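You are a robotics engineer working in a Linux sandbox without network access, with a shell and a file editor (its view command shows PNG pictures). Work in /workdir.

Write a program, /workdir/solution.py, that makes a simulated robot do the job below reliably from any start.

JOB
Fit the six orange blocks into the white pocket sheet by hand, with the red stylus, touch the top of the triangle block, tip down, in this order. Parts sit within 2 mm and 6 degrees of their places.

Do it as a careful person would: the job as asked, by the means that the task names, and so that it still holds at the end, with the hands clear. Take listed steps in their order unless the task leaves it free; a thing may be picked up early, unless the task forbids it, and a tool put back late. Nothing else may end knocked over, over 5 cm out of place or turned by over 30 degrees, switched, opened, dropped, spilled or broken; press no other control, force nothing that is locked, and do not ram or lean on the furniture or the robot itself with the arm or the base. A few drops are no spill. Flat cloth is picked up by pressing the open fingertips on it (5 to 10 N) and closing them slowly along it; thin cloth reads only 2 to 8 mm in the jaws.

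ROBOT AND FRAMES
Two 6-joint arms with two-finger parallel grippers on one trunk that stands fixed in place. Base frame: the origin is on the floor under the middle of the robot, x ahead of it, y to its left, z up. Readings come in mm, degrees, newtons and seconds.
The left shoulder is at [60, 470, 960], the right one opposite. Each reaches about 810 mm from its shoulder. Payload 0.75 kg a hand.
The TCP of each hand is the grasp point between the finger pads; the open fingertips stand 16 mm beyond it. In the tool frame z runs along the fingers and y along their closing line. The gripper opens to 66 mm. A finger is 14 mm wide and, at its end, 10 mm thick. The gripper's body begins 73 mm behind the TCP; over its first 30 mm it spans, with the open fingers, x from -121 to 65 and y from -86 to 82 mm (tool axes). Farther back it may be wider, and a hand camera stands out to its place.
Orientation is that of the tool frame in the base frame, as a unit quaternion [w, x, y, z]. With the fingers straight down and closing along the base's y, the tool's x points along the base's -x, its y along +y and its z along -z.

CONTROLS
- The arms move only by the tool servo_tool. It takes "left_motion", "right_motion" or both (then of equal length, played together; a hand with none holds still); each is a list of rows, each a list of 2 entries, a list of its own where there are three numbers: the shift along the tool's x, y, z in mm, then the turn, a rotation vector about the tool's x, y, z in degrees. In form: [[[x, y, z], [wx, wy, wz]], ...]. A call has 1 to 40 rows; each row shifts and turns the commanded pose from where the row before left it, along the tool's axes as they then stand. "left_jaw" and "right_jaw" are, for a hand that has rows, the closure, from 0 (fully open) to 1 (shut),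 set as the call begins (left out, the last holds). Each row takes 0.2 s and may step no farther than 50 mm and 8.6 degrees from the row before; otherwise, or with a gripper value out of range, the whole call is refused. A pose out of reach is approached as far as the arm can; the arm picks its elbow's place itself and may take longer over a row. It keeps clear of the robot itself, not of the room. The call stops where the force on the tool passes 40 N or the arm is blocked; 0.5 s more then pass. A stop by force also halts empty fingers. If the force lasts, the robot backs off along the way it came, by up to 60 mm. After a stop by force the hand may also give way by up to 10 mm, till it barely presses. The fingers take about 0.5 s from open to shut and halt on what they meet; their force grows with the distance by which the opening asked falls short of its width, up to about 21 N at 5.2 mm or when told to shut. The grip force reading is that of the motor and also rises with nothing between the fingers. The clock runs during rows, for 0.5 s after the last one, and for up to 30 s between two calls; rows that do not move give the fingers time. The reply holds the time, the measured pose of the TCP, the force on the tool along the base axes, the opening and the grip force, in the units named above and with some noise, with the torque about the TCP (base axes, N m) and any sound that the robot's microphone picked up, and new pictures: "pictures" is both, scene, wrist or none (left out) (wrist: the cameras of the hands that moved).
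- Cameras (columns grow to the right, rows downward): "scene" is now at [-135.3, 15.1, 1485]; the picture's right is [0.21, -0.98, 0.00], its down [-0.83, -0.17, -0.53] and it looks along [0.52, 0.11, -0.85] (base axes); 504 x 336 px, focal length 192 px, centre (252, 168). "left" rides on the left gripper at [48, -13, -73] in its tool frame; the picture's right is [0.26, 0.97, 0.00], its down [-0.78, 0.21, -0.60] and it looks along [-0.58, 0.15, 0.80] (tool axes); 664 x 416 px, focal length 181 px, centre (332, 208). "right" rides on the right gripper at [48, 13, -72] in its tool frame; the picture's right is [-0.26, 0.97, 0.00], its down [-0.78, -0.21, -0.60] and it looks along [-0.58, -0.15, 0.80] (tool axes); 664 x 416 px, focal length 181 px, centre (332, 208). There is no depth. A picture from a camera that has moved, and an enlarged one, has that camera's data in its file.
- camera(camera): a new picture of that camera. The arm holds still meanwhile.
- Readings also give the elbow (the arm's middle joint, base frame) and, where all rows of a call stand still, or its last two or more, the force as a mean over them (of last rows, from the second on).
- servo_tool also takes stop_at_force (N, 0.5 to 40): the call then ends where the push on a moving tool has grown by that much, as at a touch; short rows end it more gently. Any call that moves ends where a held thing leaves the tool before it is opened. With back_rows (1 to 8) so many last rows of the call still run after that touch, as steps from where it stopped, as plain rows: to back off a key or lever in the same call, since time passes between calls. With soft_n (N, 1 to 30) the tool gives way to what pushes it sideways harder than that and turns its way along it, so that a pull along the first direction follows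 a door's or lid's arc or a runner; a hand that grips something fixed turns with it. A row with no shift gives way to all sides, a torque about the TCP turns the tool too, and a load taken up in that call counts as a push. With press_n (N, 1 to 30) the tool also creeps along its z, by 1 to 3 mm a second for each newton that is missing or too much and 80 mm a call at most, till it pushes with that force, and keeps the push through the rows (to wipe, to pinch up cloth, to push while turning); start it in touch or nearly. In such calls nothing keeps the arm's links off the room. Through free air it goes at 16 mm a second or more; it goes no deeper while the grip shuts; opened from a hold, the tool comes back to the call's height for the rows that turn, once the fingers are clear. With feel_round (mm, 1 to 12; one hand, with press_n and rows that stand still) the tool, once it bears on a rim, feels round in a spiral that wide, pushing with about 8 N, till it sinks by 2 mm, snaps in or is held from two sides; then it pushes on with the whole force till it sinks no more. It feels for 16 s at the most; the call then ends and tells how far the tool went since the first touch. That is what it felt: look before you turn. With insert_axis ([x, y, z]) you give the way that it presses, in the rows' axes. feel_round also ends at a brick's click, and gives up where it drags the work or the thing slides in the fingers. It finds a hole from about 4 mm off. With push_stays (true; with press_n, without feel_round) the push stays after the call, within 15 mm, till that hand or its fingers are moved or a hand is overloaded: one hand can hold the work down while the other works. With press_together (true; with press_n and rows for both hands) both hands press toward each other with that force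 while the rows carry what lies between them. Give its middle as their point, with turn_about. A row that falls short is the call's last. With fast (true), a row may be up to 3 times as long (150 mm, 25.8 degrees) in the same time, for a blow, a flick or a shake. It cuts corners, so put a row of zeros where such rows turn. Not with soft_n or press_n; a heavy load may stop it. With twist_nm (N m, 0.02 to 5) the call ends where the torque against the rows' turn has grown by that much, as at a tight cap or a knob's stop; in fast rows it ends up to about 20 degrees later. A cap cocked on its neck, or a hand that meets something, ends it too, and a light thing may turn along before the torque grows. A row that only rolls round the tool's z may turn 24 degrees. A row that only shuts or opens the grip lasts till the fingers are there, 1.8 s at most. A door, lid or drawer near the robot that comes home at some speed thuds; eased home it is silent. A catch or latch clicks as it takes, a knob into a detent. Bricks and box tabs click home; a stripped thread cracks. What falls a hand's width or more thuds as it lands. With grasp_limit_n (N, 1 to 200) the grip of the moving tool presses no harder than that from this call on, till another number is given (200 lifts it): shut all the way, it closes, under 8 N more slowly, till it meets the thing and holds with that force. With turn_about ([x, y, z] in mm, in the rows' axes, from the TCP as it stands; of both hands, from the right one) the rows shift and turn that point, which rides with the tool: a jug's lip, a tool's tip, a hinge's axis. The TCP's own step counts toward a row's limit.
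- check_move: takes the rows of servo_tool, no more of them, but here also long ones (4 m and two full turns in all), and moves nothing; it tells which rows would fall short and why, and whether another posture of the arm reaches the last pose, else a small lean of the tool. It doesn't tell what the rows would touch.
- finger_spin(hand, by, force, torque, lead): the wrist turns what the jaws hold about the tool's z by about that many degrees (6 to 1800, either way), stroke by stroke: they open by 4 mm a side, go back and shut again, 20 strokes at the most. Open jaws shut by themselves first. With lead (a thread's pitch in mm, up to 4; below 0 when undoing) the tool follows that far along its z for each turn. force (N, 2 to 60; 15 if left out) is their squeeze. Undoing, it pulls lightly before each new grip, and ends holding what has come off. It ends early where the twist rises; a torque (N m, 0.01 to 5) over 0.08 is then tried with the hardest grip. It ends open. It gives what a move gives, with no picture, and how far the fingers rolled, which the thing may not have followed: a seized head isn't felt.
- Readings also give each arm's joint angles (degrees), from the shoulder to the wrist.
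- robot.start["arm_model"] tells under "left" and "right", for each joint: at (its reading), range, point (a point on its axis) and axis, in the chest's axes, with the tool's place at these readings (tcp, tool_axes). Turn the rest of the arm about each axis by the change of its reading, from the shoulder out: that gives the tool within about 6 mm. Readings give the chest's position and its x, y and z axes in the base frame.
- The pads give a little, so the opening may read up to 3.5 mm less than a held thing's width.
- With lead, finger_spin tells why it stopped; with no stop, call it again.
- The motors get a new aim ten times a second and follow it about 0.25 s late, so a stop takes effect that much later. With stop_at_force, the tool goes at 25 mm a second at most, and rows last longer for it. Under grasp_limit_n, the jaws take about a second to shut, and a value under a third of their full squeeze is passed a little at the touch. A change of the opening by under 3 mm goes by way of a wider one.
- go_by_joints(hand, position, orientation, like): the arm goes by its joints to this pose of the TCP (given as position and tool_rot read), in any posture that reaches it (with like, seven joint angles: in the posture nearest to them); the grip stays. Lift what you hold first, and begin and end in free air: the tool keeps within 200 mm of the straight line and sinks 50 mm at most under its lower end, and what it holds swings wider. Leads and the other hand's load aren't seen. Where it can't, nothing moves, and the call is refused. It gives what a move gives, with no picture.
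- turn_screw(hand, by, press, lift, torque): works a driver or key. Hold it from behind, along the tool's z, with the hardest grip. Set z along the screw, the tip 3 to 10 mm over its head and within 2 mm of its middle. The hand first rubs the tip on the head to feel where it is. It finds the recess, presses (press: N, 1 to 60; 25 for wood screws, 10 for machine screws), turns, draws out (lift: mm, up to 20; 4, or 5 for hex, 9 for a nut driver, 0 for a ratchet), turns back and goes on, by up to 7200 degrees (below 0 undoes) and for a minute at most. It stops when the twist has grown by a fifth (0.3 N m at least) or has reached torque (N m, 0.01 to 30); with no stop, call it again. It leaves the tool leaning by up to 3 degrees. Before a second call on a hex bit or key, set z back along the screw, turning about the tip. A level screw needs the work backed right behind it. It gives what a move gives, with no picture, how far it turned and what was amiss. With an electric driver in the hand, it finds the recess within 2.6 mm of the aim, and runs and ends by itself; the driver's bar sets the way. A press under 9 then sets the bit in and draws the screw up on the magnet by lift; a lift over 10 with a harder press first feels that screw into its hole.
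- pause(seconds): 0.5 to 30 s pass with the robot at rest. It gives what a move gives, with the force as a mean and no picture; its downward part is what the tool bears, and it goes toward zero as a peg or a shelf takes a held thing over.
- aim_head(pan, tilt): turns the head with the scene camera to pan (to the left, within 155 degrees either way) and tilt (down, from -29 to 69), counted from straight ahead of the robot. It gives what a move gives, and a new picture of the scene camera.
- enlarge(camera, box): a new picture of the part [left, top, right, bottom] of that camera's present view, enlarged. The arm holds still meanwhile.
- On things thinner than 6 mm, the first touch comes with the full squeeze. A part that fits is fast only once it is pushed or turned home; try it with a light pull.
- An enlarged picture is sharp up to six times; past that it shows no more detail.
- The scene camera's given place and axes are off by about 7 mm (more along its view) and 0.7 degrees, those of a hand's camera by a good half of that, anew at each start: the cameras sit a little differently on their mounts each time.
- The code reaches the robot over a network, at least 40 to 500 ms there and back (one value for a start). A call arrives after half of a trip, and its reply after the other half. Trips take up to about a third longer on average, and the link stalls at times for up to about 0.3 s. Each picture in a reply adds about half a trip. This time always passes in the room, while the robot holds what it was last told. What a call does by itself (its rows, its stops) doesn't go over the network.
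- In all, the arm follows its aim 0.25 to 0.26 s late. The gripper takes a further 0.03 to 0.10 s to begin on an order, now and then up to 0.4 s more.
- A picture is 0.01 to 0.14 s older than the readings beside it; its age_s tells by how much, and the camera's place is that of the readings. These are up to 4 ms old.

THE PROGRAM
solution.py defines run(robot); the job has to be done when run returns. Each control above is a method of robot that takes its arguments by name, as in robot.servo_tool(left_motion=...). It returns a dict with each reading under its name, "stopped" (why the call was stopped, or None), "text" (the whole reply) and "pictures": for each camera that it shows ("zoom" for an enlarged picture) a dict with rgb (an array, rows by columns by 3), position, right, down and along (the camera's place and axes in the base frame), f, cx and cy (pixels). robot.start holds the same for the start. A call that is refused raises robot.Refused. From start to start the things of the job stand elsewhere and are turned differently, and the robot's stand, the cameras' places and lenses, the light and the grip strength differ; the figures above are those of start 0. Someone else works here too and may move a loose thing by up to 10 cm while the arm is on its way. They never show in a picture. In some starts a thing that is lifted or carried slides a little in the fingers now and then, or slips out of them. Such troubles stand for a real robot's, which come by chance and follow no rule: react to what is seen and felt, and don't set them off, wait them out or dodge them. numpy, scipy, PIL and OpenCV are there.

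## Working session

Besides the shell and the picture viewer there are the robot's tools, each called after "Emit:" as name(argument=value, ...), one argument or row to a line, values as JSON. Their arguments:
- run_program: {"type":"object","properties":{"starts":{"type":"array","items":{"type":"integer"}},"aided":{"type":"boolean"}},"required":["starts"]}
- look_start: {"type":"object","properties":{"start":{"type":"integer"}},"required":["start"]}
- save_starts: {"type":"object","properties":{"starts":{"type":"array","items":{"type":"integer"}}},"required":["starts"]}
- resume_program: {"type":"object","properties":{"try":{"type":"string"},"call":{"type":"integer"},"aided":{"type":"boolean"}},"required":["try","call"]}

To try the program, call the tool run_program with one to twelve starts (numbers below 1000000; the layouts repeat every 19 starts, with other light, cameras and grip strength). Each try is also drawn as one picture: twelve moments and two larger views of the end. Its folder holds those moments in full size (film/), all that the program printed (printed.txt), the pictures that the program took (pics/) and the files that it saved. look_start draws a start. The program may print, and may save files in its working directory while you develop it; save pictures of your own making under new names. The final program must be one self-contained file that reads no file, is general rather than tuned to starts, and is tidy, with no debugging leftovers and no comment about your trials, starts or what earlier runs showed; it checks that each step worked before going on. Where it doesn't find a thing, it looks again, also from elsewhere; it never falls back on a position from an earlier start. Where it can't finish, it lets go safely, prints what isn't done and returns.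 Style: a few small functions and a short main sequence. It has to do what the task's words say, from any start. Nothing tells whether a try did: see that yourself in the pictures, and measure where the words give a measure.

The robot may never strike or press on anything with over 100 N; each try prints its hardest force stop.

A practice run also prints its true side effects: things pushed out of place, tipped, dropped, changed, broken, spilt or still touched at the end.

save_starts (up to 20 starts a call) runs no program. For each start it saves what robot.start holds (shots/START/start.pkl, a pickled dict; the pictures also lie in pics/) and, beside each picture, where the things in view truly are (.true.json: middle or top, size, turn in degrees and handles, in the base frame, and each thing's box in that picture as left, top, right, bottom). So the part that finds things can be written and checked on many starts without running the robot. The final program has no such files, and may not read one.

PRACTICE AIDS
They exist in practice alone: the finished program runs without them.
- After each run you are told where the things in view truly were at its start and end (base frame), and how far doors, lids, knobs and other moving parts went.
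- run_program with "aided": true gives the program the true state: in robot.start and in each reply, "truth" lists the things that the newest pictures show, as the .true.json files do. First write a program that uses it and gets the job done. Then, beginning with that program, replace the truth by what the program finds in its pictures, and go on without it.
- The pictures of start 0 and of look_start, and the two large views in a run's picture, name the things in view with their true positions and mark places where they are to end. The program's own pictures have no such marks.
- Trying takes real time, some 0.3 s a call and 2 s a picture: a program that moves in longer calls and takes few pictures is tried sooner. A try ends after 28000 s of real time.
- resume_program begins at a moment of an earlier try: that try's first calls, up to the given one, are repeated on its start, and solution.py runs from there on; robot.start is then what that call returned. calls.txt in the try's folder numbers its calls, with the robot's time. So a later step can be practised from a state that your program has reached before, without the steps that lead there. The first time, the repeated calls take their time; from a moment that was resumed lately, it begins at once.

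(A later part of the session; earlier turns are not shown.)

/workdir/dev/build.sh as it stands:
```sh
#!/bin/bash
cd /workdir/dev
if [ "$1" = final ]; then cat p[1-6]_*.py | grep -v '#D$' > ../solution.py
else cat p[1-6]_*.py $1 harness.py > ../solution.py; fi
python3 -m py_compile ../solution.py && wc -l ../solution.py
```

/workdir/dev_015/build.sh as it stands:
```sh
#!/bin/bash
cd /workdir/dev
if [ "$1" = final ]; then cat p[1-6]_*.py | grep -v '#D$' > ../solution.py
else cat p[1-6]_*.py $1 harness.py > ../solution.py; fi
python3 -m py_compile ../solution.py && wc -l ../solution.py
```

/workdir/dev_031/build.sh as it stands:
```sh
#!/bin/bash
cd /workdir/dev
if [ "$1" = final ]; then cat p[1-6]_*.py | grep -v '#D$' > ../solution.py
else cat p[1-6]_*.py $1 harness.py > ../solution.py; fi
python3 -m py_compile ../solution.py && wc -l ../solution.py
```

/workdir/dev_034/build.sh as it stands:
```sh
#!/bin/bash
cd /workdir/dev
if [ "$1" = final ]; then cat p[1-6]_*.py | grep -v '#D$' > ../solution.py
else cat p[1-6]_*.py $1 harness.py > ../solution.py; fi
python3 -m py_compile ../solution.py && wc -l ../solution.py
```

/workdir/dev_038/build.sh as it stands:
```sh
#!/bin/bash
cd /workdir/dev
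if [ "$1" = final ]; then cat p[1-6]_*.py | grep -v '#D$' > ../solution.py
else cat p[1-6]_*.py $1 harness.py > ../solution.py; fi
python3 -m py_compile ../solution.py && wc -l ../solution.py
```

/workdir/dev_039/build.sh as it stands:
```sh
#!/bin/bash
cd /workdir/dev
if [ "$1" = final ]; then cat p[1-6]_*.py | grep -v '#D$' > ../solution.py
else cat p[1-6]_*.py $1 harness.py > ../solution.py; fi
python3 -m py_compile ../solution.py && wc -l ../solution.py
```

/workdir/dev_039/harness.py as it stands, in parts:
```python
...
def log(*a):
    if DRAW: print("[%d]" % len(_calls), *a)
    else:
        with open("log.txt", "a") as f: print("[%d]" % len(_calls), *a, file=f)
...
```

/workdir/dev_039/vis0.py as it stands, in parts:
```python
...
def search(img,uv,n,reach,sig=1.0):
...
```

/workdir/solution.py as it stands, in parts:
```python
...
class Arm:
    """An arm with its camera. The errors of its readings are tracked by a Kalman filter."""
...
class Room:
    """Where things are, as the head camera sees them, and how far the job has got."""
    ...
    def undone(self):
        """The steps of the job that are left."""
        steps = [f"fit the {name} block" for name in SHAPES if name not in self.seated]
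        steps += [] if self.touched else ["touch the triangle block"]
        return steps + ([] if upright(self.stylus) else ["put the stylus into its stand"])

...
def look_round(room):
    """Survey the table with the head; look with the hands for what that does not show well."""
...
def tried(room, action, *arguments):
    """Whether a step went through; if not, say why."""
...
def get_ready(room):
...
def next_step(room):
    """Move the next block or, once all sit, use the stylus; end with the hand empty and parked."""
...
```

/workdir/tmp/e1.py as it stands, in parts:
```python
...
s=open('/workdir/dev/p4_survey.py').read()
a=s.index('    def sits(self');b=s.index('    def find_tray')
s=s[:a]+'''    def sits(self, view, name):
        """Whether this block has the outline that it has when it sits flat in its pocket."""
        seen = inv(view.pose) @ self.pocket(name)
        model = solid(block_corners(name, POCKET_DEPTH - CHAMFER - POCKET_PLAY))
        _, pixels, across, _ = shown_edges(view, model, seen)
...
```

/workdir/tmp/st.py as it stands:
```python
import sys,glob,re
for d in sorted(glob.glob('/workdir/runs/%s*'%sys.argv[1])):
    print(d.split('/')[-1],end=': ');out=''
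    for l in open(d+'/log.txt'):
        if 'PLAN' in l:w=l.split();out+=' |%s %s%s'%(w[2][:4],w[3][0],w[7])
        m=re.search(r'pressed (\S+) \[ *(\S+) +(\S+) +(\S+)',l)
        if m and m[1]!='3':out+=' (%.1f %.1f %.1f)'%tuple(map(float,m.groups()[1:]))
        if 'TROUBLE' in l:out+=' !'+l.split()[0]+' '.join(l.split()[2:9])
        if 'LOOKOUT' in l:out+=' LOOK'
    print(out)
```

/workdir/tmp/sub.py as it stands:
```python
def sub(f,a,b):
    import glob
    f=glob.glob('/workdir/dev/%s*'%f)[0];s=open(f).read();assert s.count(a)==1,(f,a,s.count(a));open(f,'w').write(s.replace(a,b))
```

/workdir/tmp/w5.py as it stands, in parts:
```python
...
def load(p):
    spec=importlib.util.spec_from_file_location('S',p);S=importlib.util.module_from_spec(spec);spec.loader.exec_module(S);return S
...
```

```bash
cd /workdir; python3 tmp/st.py 041 | grep -E 'start(71|72|77|79)'; cat > tmp/creep.py <<'E'
import sys,re,glob,numpy as np
for d in sorted(glob.glob('/workdir/runs/%s*'%sys.argv[1])):
    last=None;plan='';out='';pr=[]
    for l in open(d+'/log.txt'):
        if 'PLAN' in l:w=l.split();plan=w[2][:4]+w[3][0]+w[7];pr=[];n0=w[0]
        m=re.search(r'pressed (\S+) \[ *(\S+) +(\S+) +(\S+)',l)
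        if m:pr.append('%.1f'%float(m[4]))
        m=re.search(r'survey: sheet \[ *(\S+) +(\S+)',l)
        if m:
            p=np.array([float(m[1]),float(m[2])])
            if last is not None and np.linalg.norm(p-last)>1.5: out+=' %s%s(%.1f %.1f)<%s>'%(n0,plan,*(p-last),' '.join(pr))
            last=p
    if out:print(d[-11:],out)
E
for r in 028 029 031 034 040 041; do python3 tmp/creep.py $r; done
```

```text
041_start71:  |pent r0 (0.4 0.8 -0.7) |tria r24 (0.1 -0.4 0.0) |squa r0 |squa l0 (0.2 -0.4 3.7) (0.0 -0.2 -0.6) |trap r8 |trap l0 (0.3 0.8 -0.7) |semi r16 (-1.5 -0.4 -0.5) |diam r0 |diam l0 (-0.7 0.3 3.6) (-1.1 0.0 4.4) (-1.4 0.2 4.5) (-0.9 0.2 3.9) |styl r28 (2.1 1.3 -0.6) (0.8 -0.1 0.7) (1.0 1.9 -0.0)
041_start72:  |semi l0 (1.4 -0.2 -0.4) |pent l8 (0.0 -0.0 -0.3) |diam l8 (-1.5 0.3 3.4) (-2.8 -0.2 4.2) (-1.1 0.6 3.5) |tria r0 |tria l0 (-0.3 -1.0 -1.3) |trap r8 |trap l8 (-0.3 0.6 -0.5) |squa r8 |squa l8 (0.2 -2.1 3.7) (-0.2 -0.7 0.1) |styl l40 (1.5 -0.5 -0.2) (0.1 -0.4 0.6) (0.0 -0.3 1.9)
041_start77:  |diam l0 (1.0 -0.5 -0.9) |semi l0 (1.1 -0.5 -0.6) |pent l16 (0.8 -2.4 4.3) (-1.1 -3.4 3.4) |tria r0 |tria l8 (0.6 -1.6 4.2) (-0.2 1.1 -0.6) |trap r0 |trap l8 (0.4 0.6 -0.9) |squa r8 ![253]the square block is not where it |squa l16 (-1.2 1.1 4.3) (-0.4 -0.2 0.0) |styl l44 (2.5 -1.4 -0.5) (0.9 2.0 0.6) (1.6 1.4 0.6)
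041_start79:  |pent r16 (4.0 2.0 5.0) (1.4 -0.4 4.2) |diam l24 (-0.7 0.4 -0.1) |semi r24 (-1.1 0.2 3.4) (-0.1 0.7 -1.1) |tria r0 |tria l8 (-0.2 -1.5 -0.4) |trap r0 |trap l8 ![221]the trapezoid block is not where it |squa r0 |squa l8 (-0.7 -0.2 -0.8) |trap l24 (0.4 -0.2 -0.3) |styl l32 (1.7 -1.4 -0.7) (-0.3 0.8 -3.9) (1.5 -0.8 0.1)
028_start19  [32]diaml8(-1.7 -1.0)<-0.4>
028_start23  [240]squal0(-1.1 -5.5)<3.9 2.6>
028_start25  [100]diaml8(-1.5 -0.3)<-0.7>
028_start26  [223]trapl0(0.1 4.4)<-0.1>
029_start27  [225]trapl0(1.1 -1.3)<4.7 4.3 4.7 4.4 4.4 3.6 -0.2> [286]trapl0(3.1 -3.0)<3.8 3.8 3.8 3.7 4.4 4.2 0.2> [347]trapl0(2.6 -1.3)<3.4 3.8 3.8 3.5 3.8 3.5 -0.1>
029_start32  [185]trial0(2.6 -1.1)<3.8 4.4 4.0 4.1 -0.3>
029_start36  [344]trapl0(0.4 2.3)<-0.8>
031_start39  [62]semil0(1.1 -1.2)<4.8 5.4 -0.2>
031_start41  [287]styll32(1.5 -0.9)<-0.1 -0.3 0.8>
034_start47  [34]pentl16(1.6 2.4)<-0.1>
034_start49  [228]squal8(1.3 -0.9)<3.7 0.6>
034_start50  [97]pentl8(1.3 1.3)<-0.5>
034_start53  [101]diaml8(2.1 0.7)<-0.8> [154]trial8(1.3 -0.9)<3.8 3.3>
040_start58  [280]squal8(1.2 2.0)<-0.1>
040_start64  [90]semil0(3.9 -4.6)<6.8 4.8 5.0 4.5>
040_start68  [61]pentl16(-1.9 -5.1)<>
041_start71  [171]trapl0(0.8 -4.3)<-0.7>
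041_start72  [34]semil0(1.7 -1.4)<-0.4> [95]diaml8(5.0 1.1)<3.4 4.2 3.5>
041_start75  [139]trapl0(1.8 -1.5)<-0.7>
041_start77  [33]diaml0(0.4 -5.0)<-0.9> [156]trial8(-1.7 -0.6)<4.2 -0.6>
041_start78  [57]trapr24(0.9 1.8)<4.1 3.7>
```

```bash
cd /workdir; awk '/^\[3[3-9]\]|^\[4[0-9]\]|^\[5[0-9]\]|^\[6[0-2]\]/' runs/041_start77/log.txt | grep -v "sits\|next " | cut -c1-150 | head -34; python3 - <<'E'
import pickle,numpy as np
np.set_printoptions(precision=1,suppress=True)
s,c=pickle.load(open('/workdir/runs/041_start77/calls.pkl','rb'))
for i in range(46,62):
    n,k,r=c[i]
    if n in('servo_tool','go_by_joints'):print(i+1,n,len(k.get('left_motion',[])),k.get('left_jaw'),r['left_position'],r['left_wrist_force'],r['left_finger_gap'])
    else: print(i+1,n)
E
```

```text
[33]   stylus 0.92 [576.53 -33.74 755.62] [-0.  0.  1.]
[33] survey: sheet [450.11 201.95 759.9 ] -89.93 seated [] loose ['diamond', 'pentagon', 'semicircle', 'square', 'trapezoid', 'triangle']
[33]   from [318.37  29.19 746.85] [0. 0. 1.] [-0.  0. 25.]
[33] PLAN diamond left cost 0.2 tilt 0 [486.03 271.99 753.9 ] 
[36]   see diamond 0.96 [ 1.67  0.16 -2.37] [-0.    0.07 -0.93]
[37]    settle 1.49 0.66 [-0.04  0.02 -0.18 -0.31  0.16 -0.12]
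[38]   see diamond 0.89 [0.28 0.31 0.68] [ 0.04  0.03 -0.  ]
[39]    settle 1.49 1.10 [-0.06 -0.02 -0.21  0.17 -0.01  0.14]
[40]   sunk [-0.11  1.55 -1.77]
[41]   gripped gap 25.1 of 26.3 [ 0.09  1.56 -1.67]
[42]   held diamond 1.00 gap 25.1 [ 0.99 -1.48 -0.07 -0.07  0.04  0.27]
[45]   calib left share 0.99 [0.99 0.99 0.99] [-0.28 -0.48 -0.67] [ 0.41  0.09 -0.11]
[46]   held diamond 0.98 gap 25.1 [ 0.02  0.52  0.64 -0.05  0.04 -0.34]
[47]    settle 2.08 2.39 [ 0.06 -0.17 -0.23 -0.15  0.03 -0.1 ]
[48]   calib left share 0.97 [0.97 0.97 0.97] [-0.13 -0.06 -0.07] [ 0.03 -0.02 -0.03]
[49]   held diamond 1.00 gap 25.1 [ 0.03 -0.04 -0.1   0.01  0.05  0.1 ]
[50]    settle 1.27 0.02 [-0.15  0.25 -0.49  0.21  0.41  0.11]
[51]    settle 1.49 0.57 [ 0.16  0.06 -0.25 -0.14  0.13 -0.18]
[52]    settle 1.22 0.23 [-0.05 -0.23  0.49 -0.11 -0.44 -0.04]
[53]    settle 0.33 1.26 [-0.09  0.28 -0.26  0.33  0.17 -0.24]
[54]   pressed 2.5 [ 1.04 -0.46 -0.87  0.1  -0.12 -0.12]
[60] sheet share 0.95
[60]   tray 1.45 [446.31 -37.69 747.9 ]
47 servo_tool 8 None [488.5, 267.0, 788.7] [-1.8, 0.8, 0.3] 25.1
48 enlarge
49 enlarge
50 servo_tool 8 None [489.8, 267.3, 788.8] [-0.4, -1.3, 0.3] 25.1
51 servo_tool 8 None [489.1, 265.9, 788.2] [0.0, 0.8, 1.9] 25.1
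52 servo_tool 8 None [491.6, 266.5, 789.0] [-0.3, -0.5, 1.8] 25.1
53 servo_tool 8 None [490.2, 266.2, 790.1] [0.0, 0.2, 0.2] 25.1
54 servo_tool 6 None [490.0, 267.4, 778.4] [-2.4, 0.6, 7.3] 25.1
55 servo_tool 4 0.44927591250251697 [491.7, 266.9, 778.5] [0.2, -1.7, 0.3] 36.4
56 servo_tool 4 None [491.5, 267.1, 809.4] [-0.8, 0.4, -1.5] 36.4
57 servo_tool 12 None [314.8, 460.4, 1034.2] [0.6, 0.0, -2.4] 36.4
58 go_by_joints 0 None [314.4, 460.3, 1034.8] [0.7, -0.5, 0.4] 36.4
59 aim_head
60 enlarge
61 enlarge
62 enlarge
```

```bash
cd /workdir; cat runs/0{28,29,31,34,40,41}_*/log.txt | grep TROUBLE | sed -E 's/^\[[0-9]+\] //; s/(square|diamond|trapezoid|semicircle|pentagon|triangle)/X/; s/row [0-9]+/row/; s/(left|right)/S/g' | cut -c1-100 | sort | uniq -c | sort -rn; cp -r dev dev_041; cd tmp; python3 - <<'E'
from sub import sub
sub('p6','''    except (Trouble, room.robot.Refused) as trouble:
        log("TROUBLE"''','''    except (Trouble, room.robot.Refused, ValueError, cv2.error) as trouble:
        log("TROUBLE"''')
sub('p6','''def run(robot):
    room = Room(robot, [Arm(robot, side) for side in ("left", "right")])
    try:
        get_ready(room)
        look_round(room)
        while room.undone() and len(room.attempts) < 30:
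            next_step(room)
            look_round(room)
    except (Trouble, robot.Refused) as trouble:
        print("Stopped:", trouble)
''','''def do_job(room):
    get_ready(room)
    look_round(room)
    while room.undone() and len(room.attempts) < MOST_ATTEMPTS:
        next_step(room)
        look_round(room)


def run(robot):
    room = Room(robot, [Arm(robot, side) for side in ("left", "right")])
    tried(room, do_job, room)
''')
sub('p6','''# ---------------------------------------------------------------- the job

''','''# ---------------------------------------------------------------- the job

MOST_ATTEMPTS = 30


''')
E
cd ..; dev/build.sh final; awk 'length>110' solution.py; grep -n "log(\|draw(\|#D\|open(\|pickle\|truth" solution.py; python3 - <<'E'
import ast,re,collections
src=open('/workdir/solution.py').read();t=ast.parse(src)
names=collections.Counter(re.findall(r'[A-Za-z_]\w*',src))
defs=[n.name for n in ast.walk(t) if isinstance(n,(ast.FunctionDef,ast.ClassDef))]+[x.id for n in t.body if isinstance(n,ast.Assign) for g in n.targets for x in ast.walk(g) if isinstance(x,ast.Name)]
print('unused',[d for d in defs if names[d]<2])
for f in ast.walk(t):
    if isinstance(f,ast.FunctionDef):
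        st={x.id for x in ast.walk(f) if isinstance(x,ast.Name) and isinstance(x.ctx,ast.Store)}|{a.arg for a in f.args.args}
        ld={x.id for x in ast.walk(f) if isinstance(x,ast.Name) and isinstance(x.ctx,ast.Load)}
        if st-ld-{'_','self'}:print(f.name,st-ld-{'_','self'})
print('longest',sorted([(f.end_lineno-f.lineno+1,f.name) for f in ast.walk(t) if isinstance(f,ast.FunctionDef)])[-6:])
E
tail -50 solution.py
```

```text
     26 TROUBLE the fingers landed on something
     20 TROUBLE the X block is not where it was seen
      9 TROUBLE the S arm fell short: stopped in row (S hand): the held thing S the tool; the commanded pose
      3 TROUBLE the X block does not go into its pocket
      2 TROUBLE the sheet is not where it was seen
      1 TROUBLE the fingers did not close as planned
      1 TROUBLE the X is not in the fingers
      1 TROUBLE the S arm does not reach there
1471 ../solution.py
282:        self.light = 130 * np.log(grey + 60)
unused []
sheet_sketch {'seen'}
longest [(18, 'find_stylus'), (18, 'transfers'), (19, 'follow'), (20, 'obstacles'), (21, 'fit'), (22, 'scan')]


def tried(room, action, *arguments):
    """Whether a step went through; if not, say why."""
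    try:
        action(*arguments)
    except (Trouble, room.robot.Refused, ValueError, cv2.error) as trouble:
        print("Trouble:", trouble)
        return False
    return True


# ---------------------------------------------------------------- the job

MOST_ATTEMPTS = 30


def get_ready(room):
    for arm in room.arms:
        arm.anchor()
        arm.move(parking(arm))
    room.survey()
    for arm in room.arms:
        learn_errors(room, arm)


def next_step(room):
    """Move the next block or, once all sit, use the stylus; end with the hand empty and parked."""
    transfer = plan(room)
    arm, pose = transfer.grasp.arm, room.loose.get(transfer.name, room.stylus)
    room.attempts.append(Attempt(transfer.name, arm, pose @ transfer.grasp.pose))
    if not tried(room, carry_out, room, transfer):
        tried(room, take_back, room, arm, transfer.name)
    tried(room, let_go, arm, transfer.grasp)
    if not tried(room, park, room, arm):
        park(room, arm)


def do_job(room):
    get_ready(room)
    look_round(room)
    while room.undone() and len(room.attempts) < MOST_ATTEMPTS:
        next_step(room)
        look_round(room)


def run(robot):
    room = Room(robot, [Arm(robot, side) for side in ("left", "right")])
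    tried(room, do_job, room)
    print("Not done: " + ", ".join(room.undone()) if room.undone() else "Done.")
```

```bash
cd /workdir; grep -c "landed on something" runs/0{28,29,31,34,40,41}_*/log.txt | grep -v ':0'; cp solution.py tmp/final_a.py; md5sum solution.py; grep -n '#' solution.py | grep -v '# ------' | cut -c1-140
```

```text
runs/029_start28/log.txt:2
runs/029_start29/log.txt:2
runs/029_start30/log.txt:4
runs/029_start31/log.txt:3
runs/029_start32/log.txt:2
runs/029_start33/log.txt:1
runs/029_start34/log.txt:4
runs/029_start35/log.txt:2
runs/029_start36/log.txt:4
runs/029_start37/log.txt:1
runs/031_start38/log.txt:1
e99c75fa9d8fd0a2f0906eaf38842f98  solution.py
135:# A block: its outline, its pocket in the sheet, its symmetry, the lines (in degrees) to grip it along
136:# (those that meet a flat side, and less firm ones between corners), and the sides that it can stand on.
155:# The stylus and its stand both have their origin at the stylus's tip.
158:# The stylus as it lies, in a level frame on the ground below its middle.
160:# The case behind the sheet, the knobs on it and the gear beside it: outline and height.
163:# The plate that the arms stand on: outline and top, in the base frame.
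166:# In the tool frame: the middle of the fingertips as they are seen, and of the pads' ends, which grip.
205:# A model maps a thing's pose in the camera to points on its edges and the edges' directions.
206:# Edges run counter-clockwise round what is darker (or, for coloured things, round the colour).
373:# A fit: the share of the model's edges that were met, its pose in the camera, and the covariance.
455:# Joints: shoulder turn, upper arm's lean, elbow's bend, forearm roll, wrist bend, wrist roll.
461:# Deviations of the errors in an arm's readings: joints, shoulder, and the camera's mount.
877:# The gripper's rail, camera, bracket and wrist, as points in the tool frame.
885:# How high a block may stand that is on its side, or that is not made out.
887:# A block that stands on a side is set down like this: leaning so far on one edge that it falls flat.
889:# A hand that is tilted farther than this from the vertical does not see the sheet under it.
891:# How many degrees the hand is tilted and turned askew, and how much higher than usual it grips.
895:# The stages of planning: the leans, whether by a relay, and the cost that is low enough to stop at.
898:# A grasp: the tool's pose in the thing's frame, the thing's width in the jaws, and a cost.
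900:# A transfer: take the thing with this grasp and opening, and bring it to this pose.
901:# If it is relayed, the thing only waits there for another grasp.
903:# An attempt that was made at a thing: with which arm, and the tool's pose at the grasp.
1346:    # Unless it slid, its place in the fingers tells best where it stood.
```

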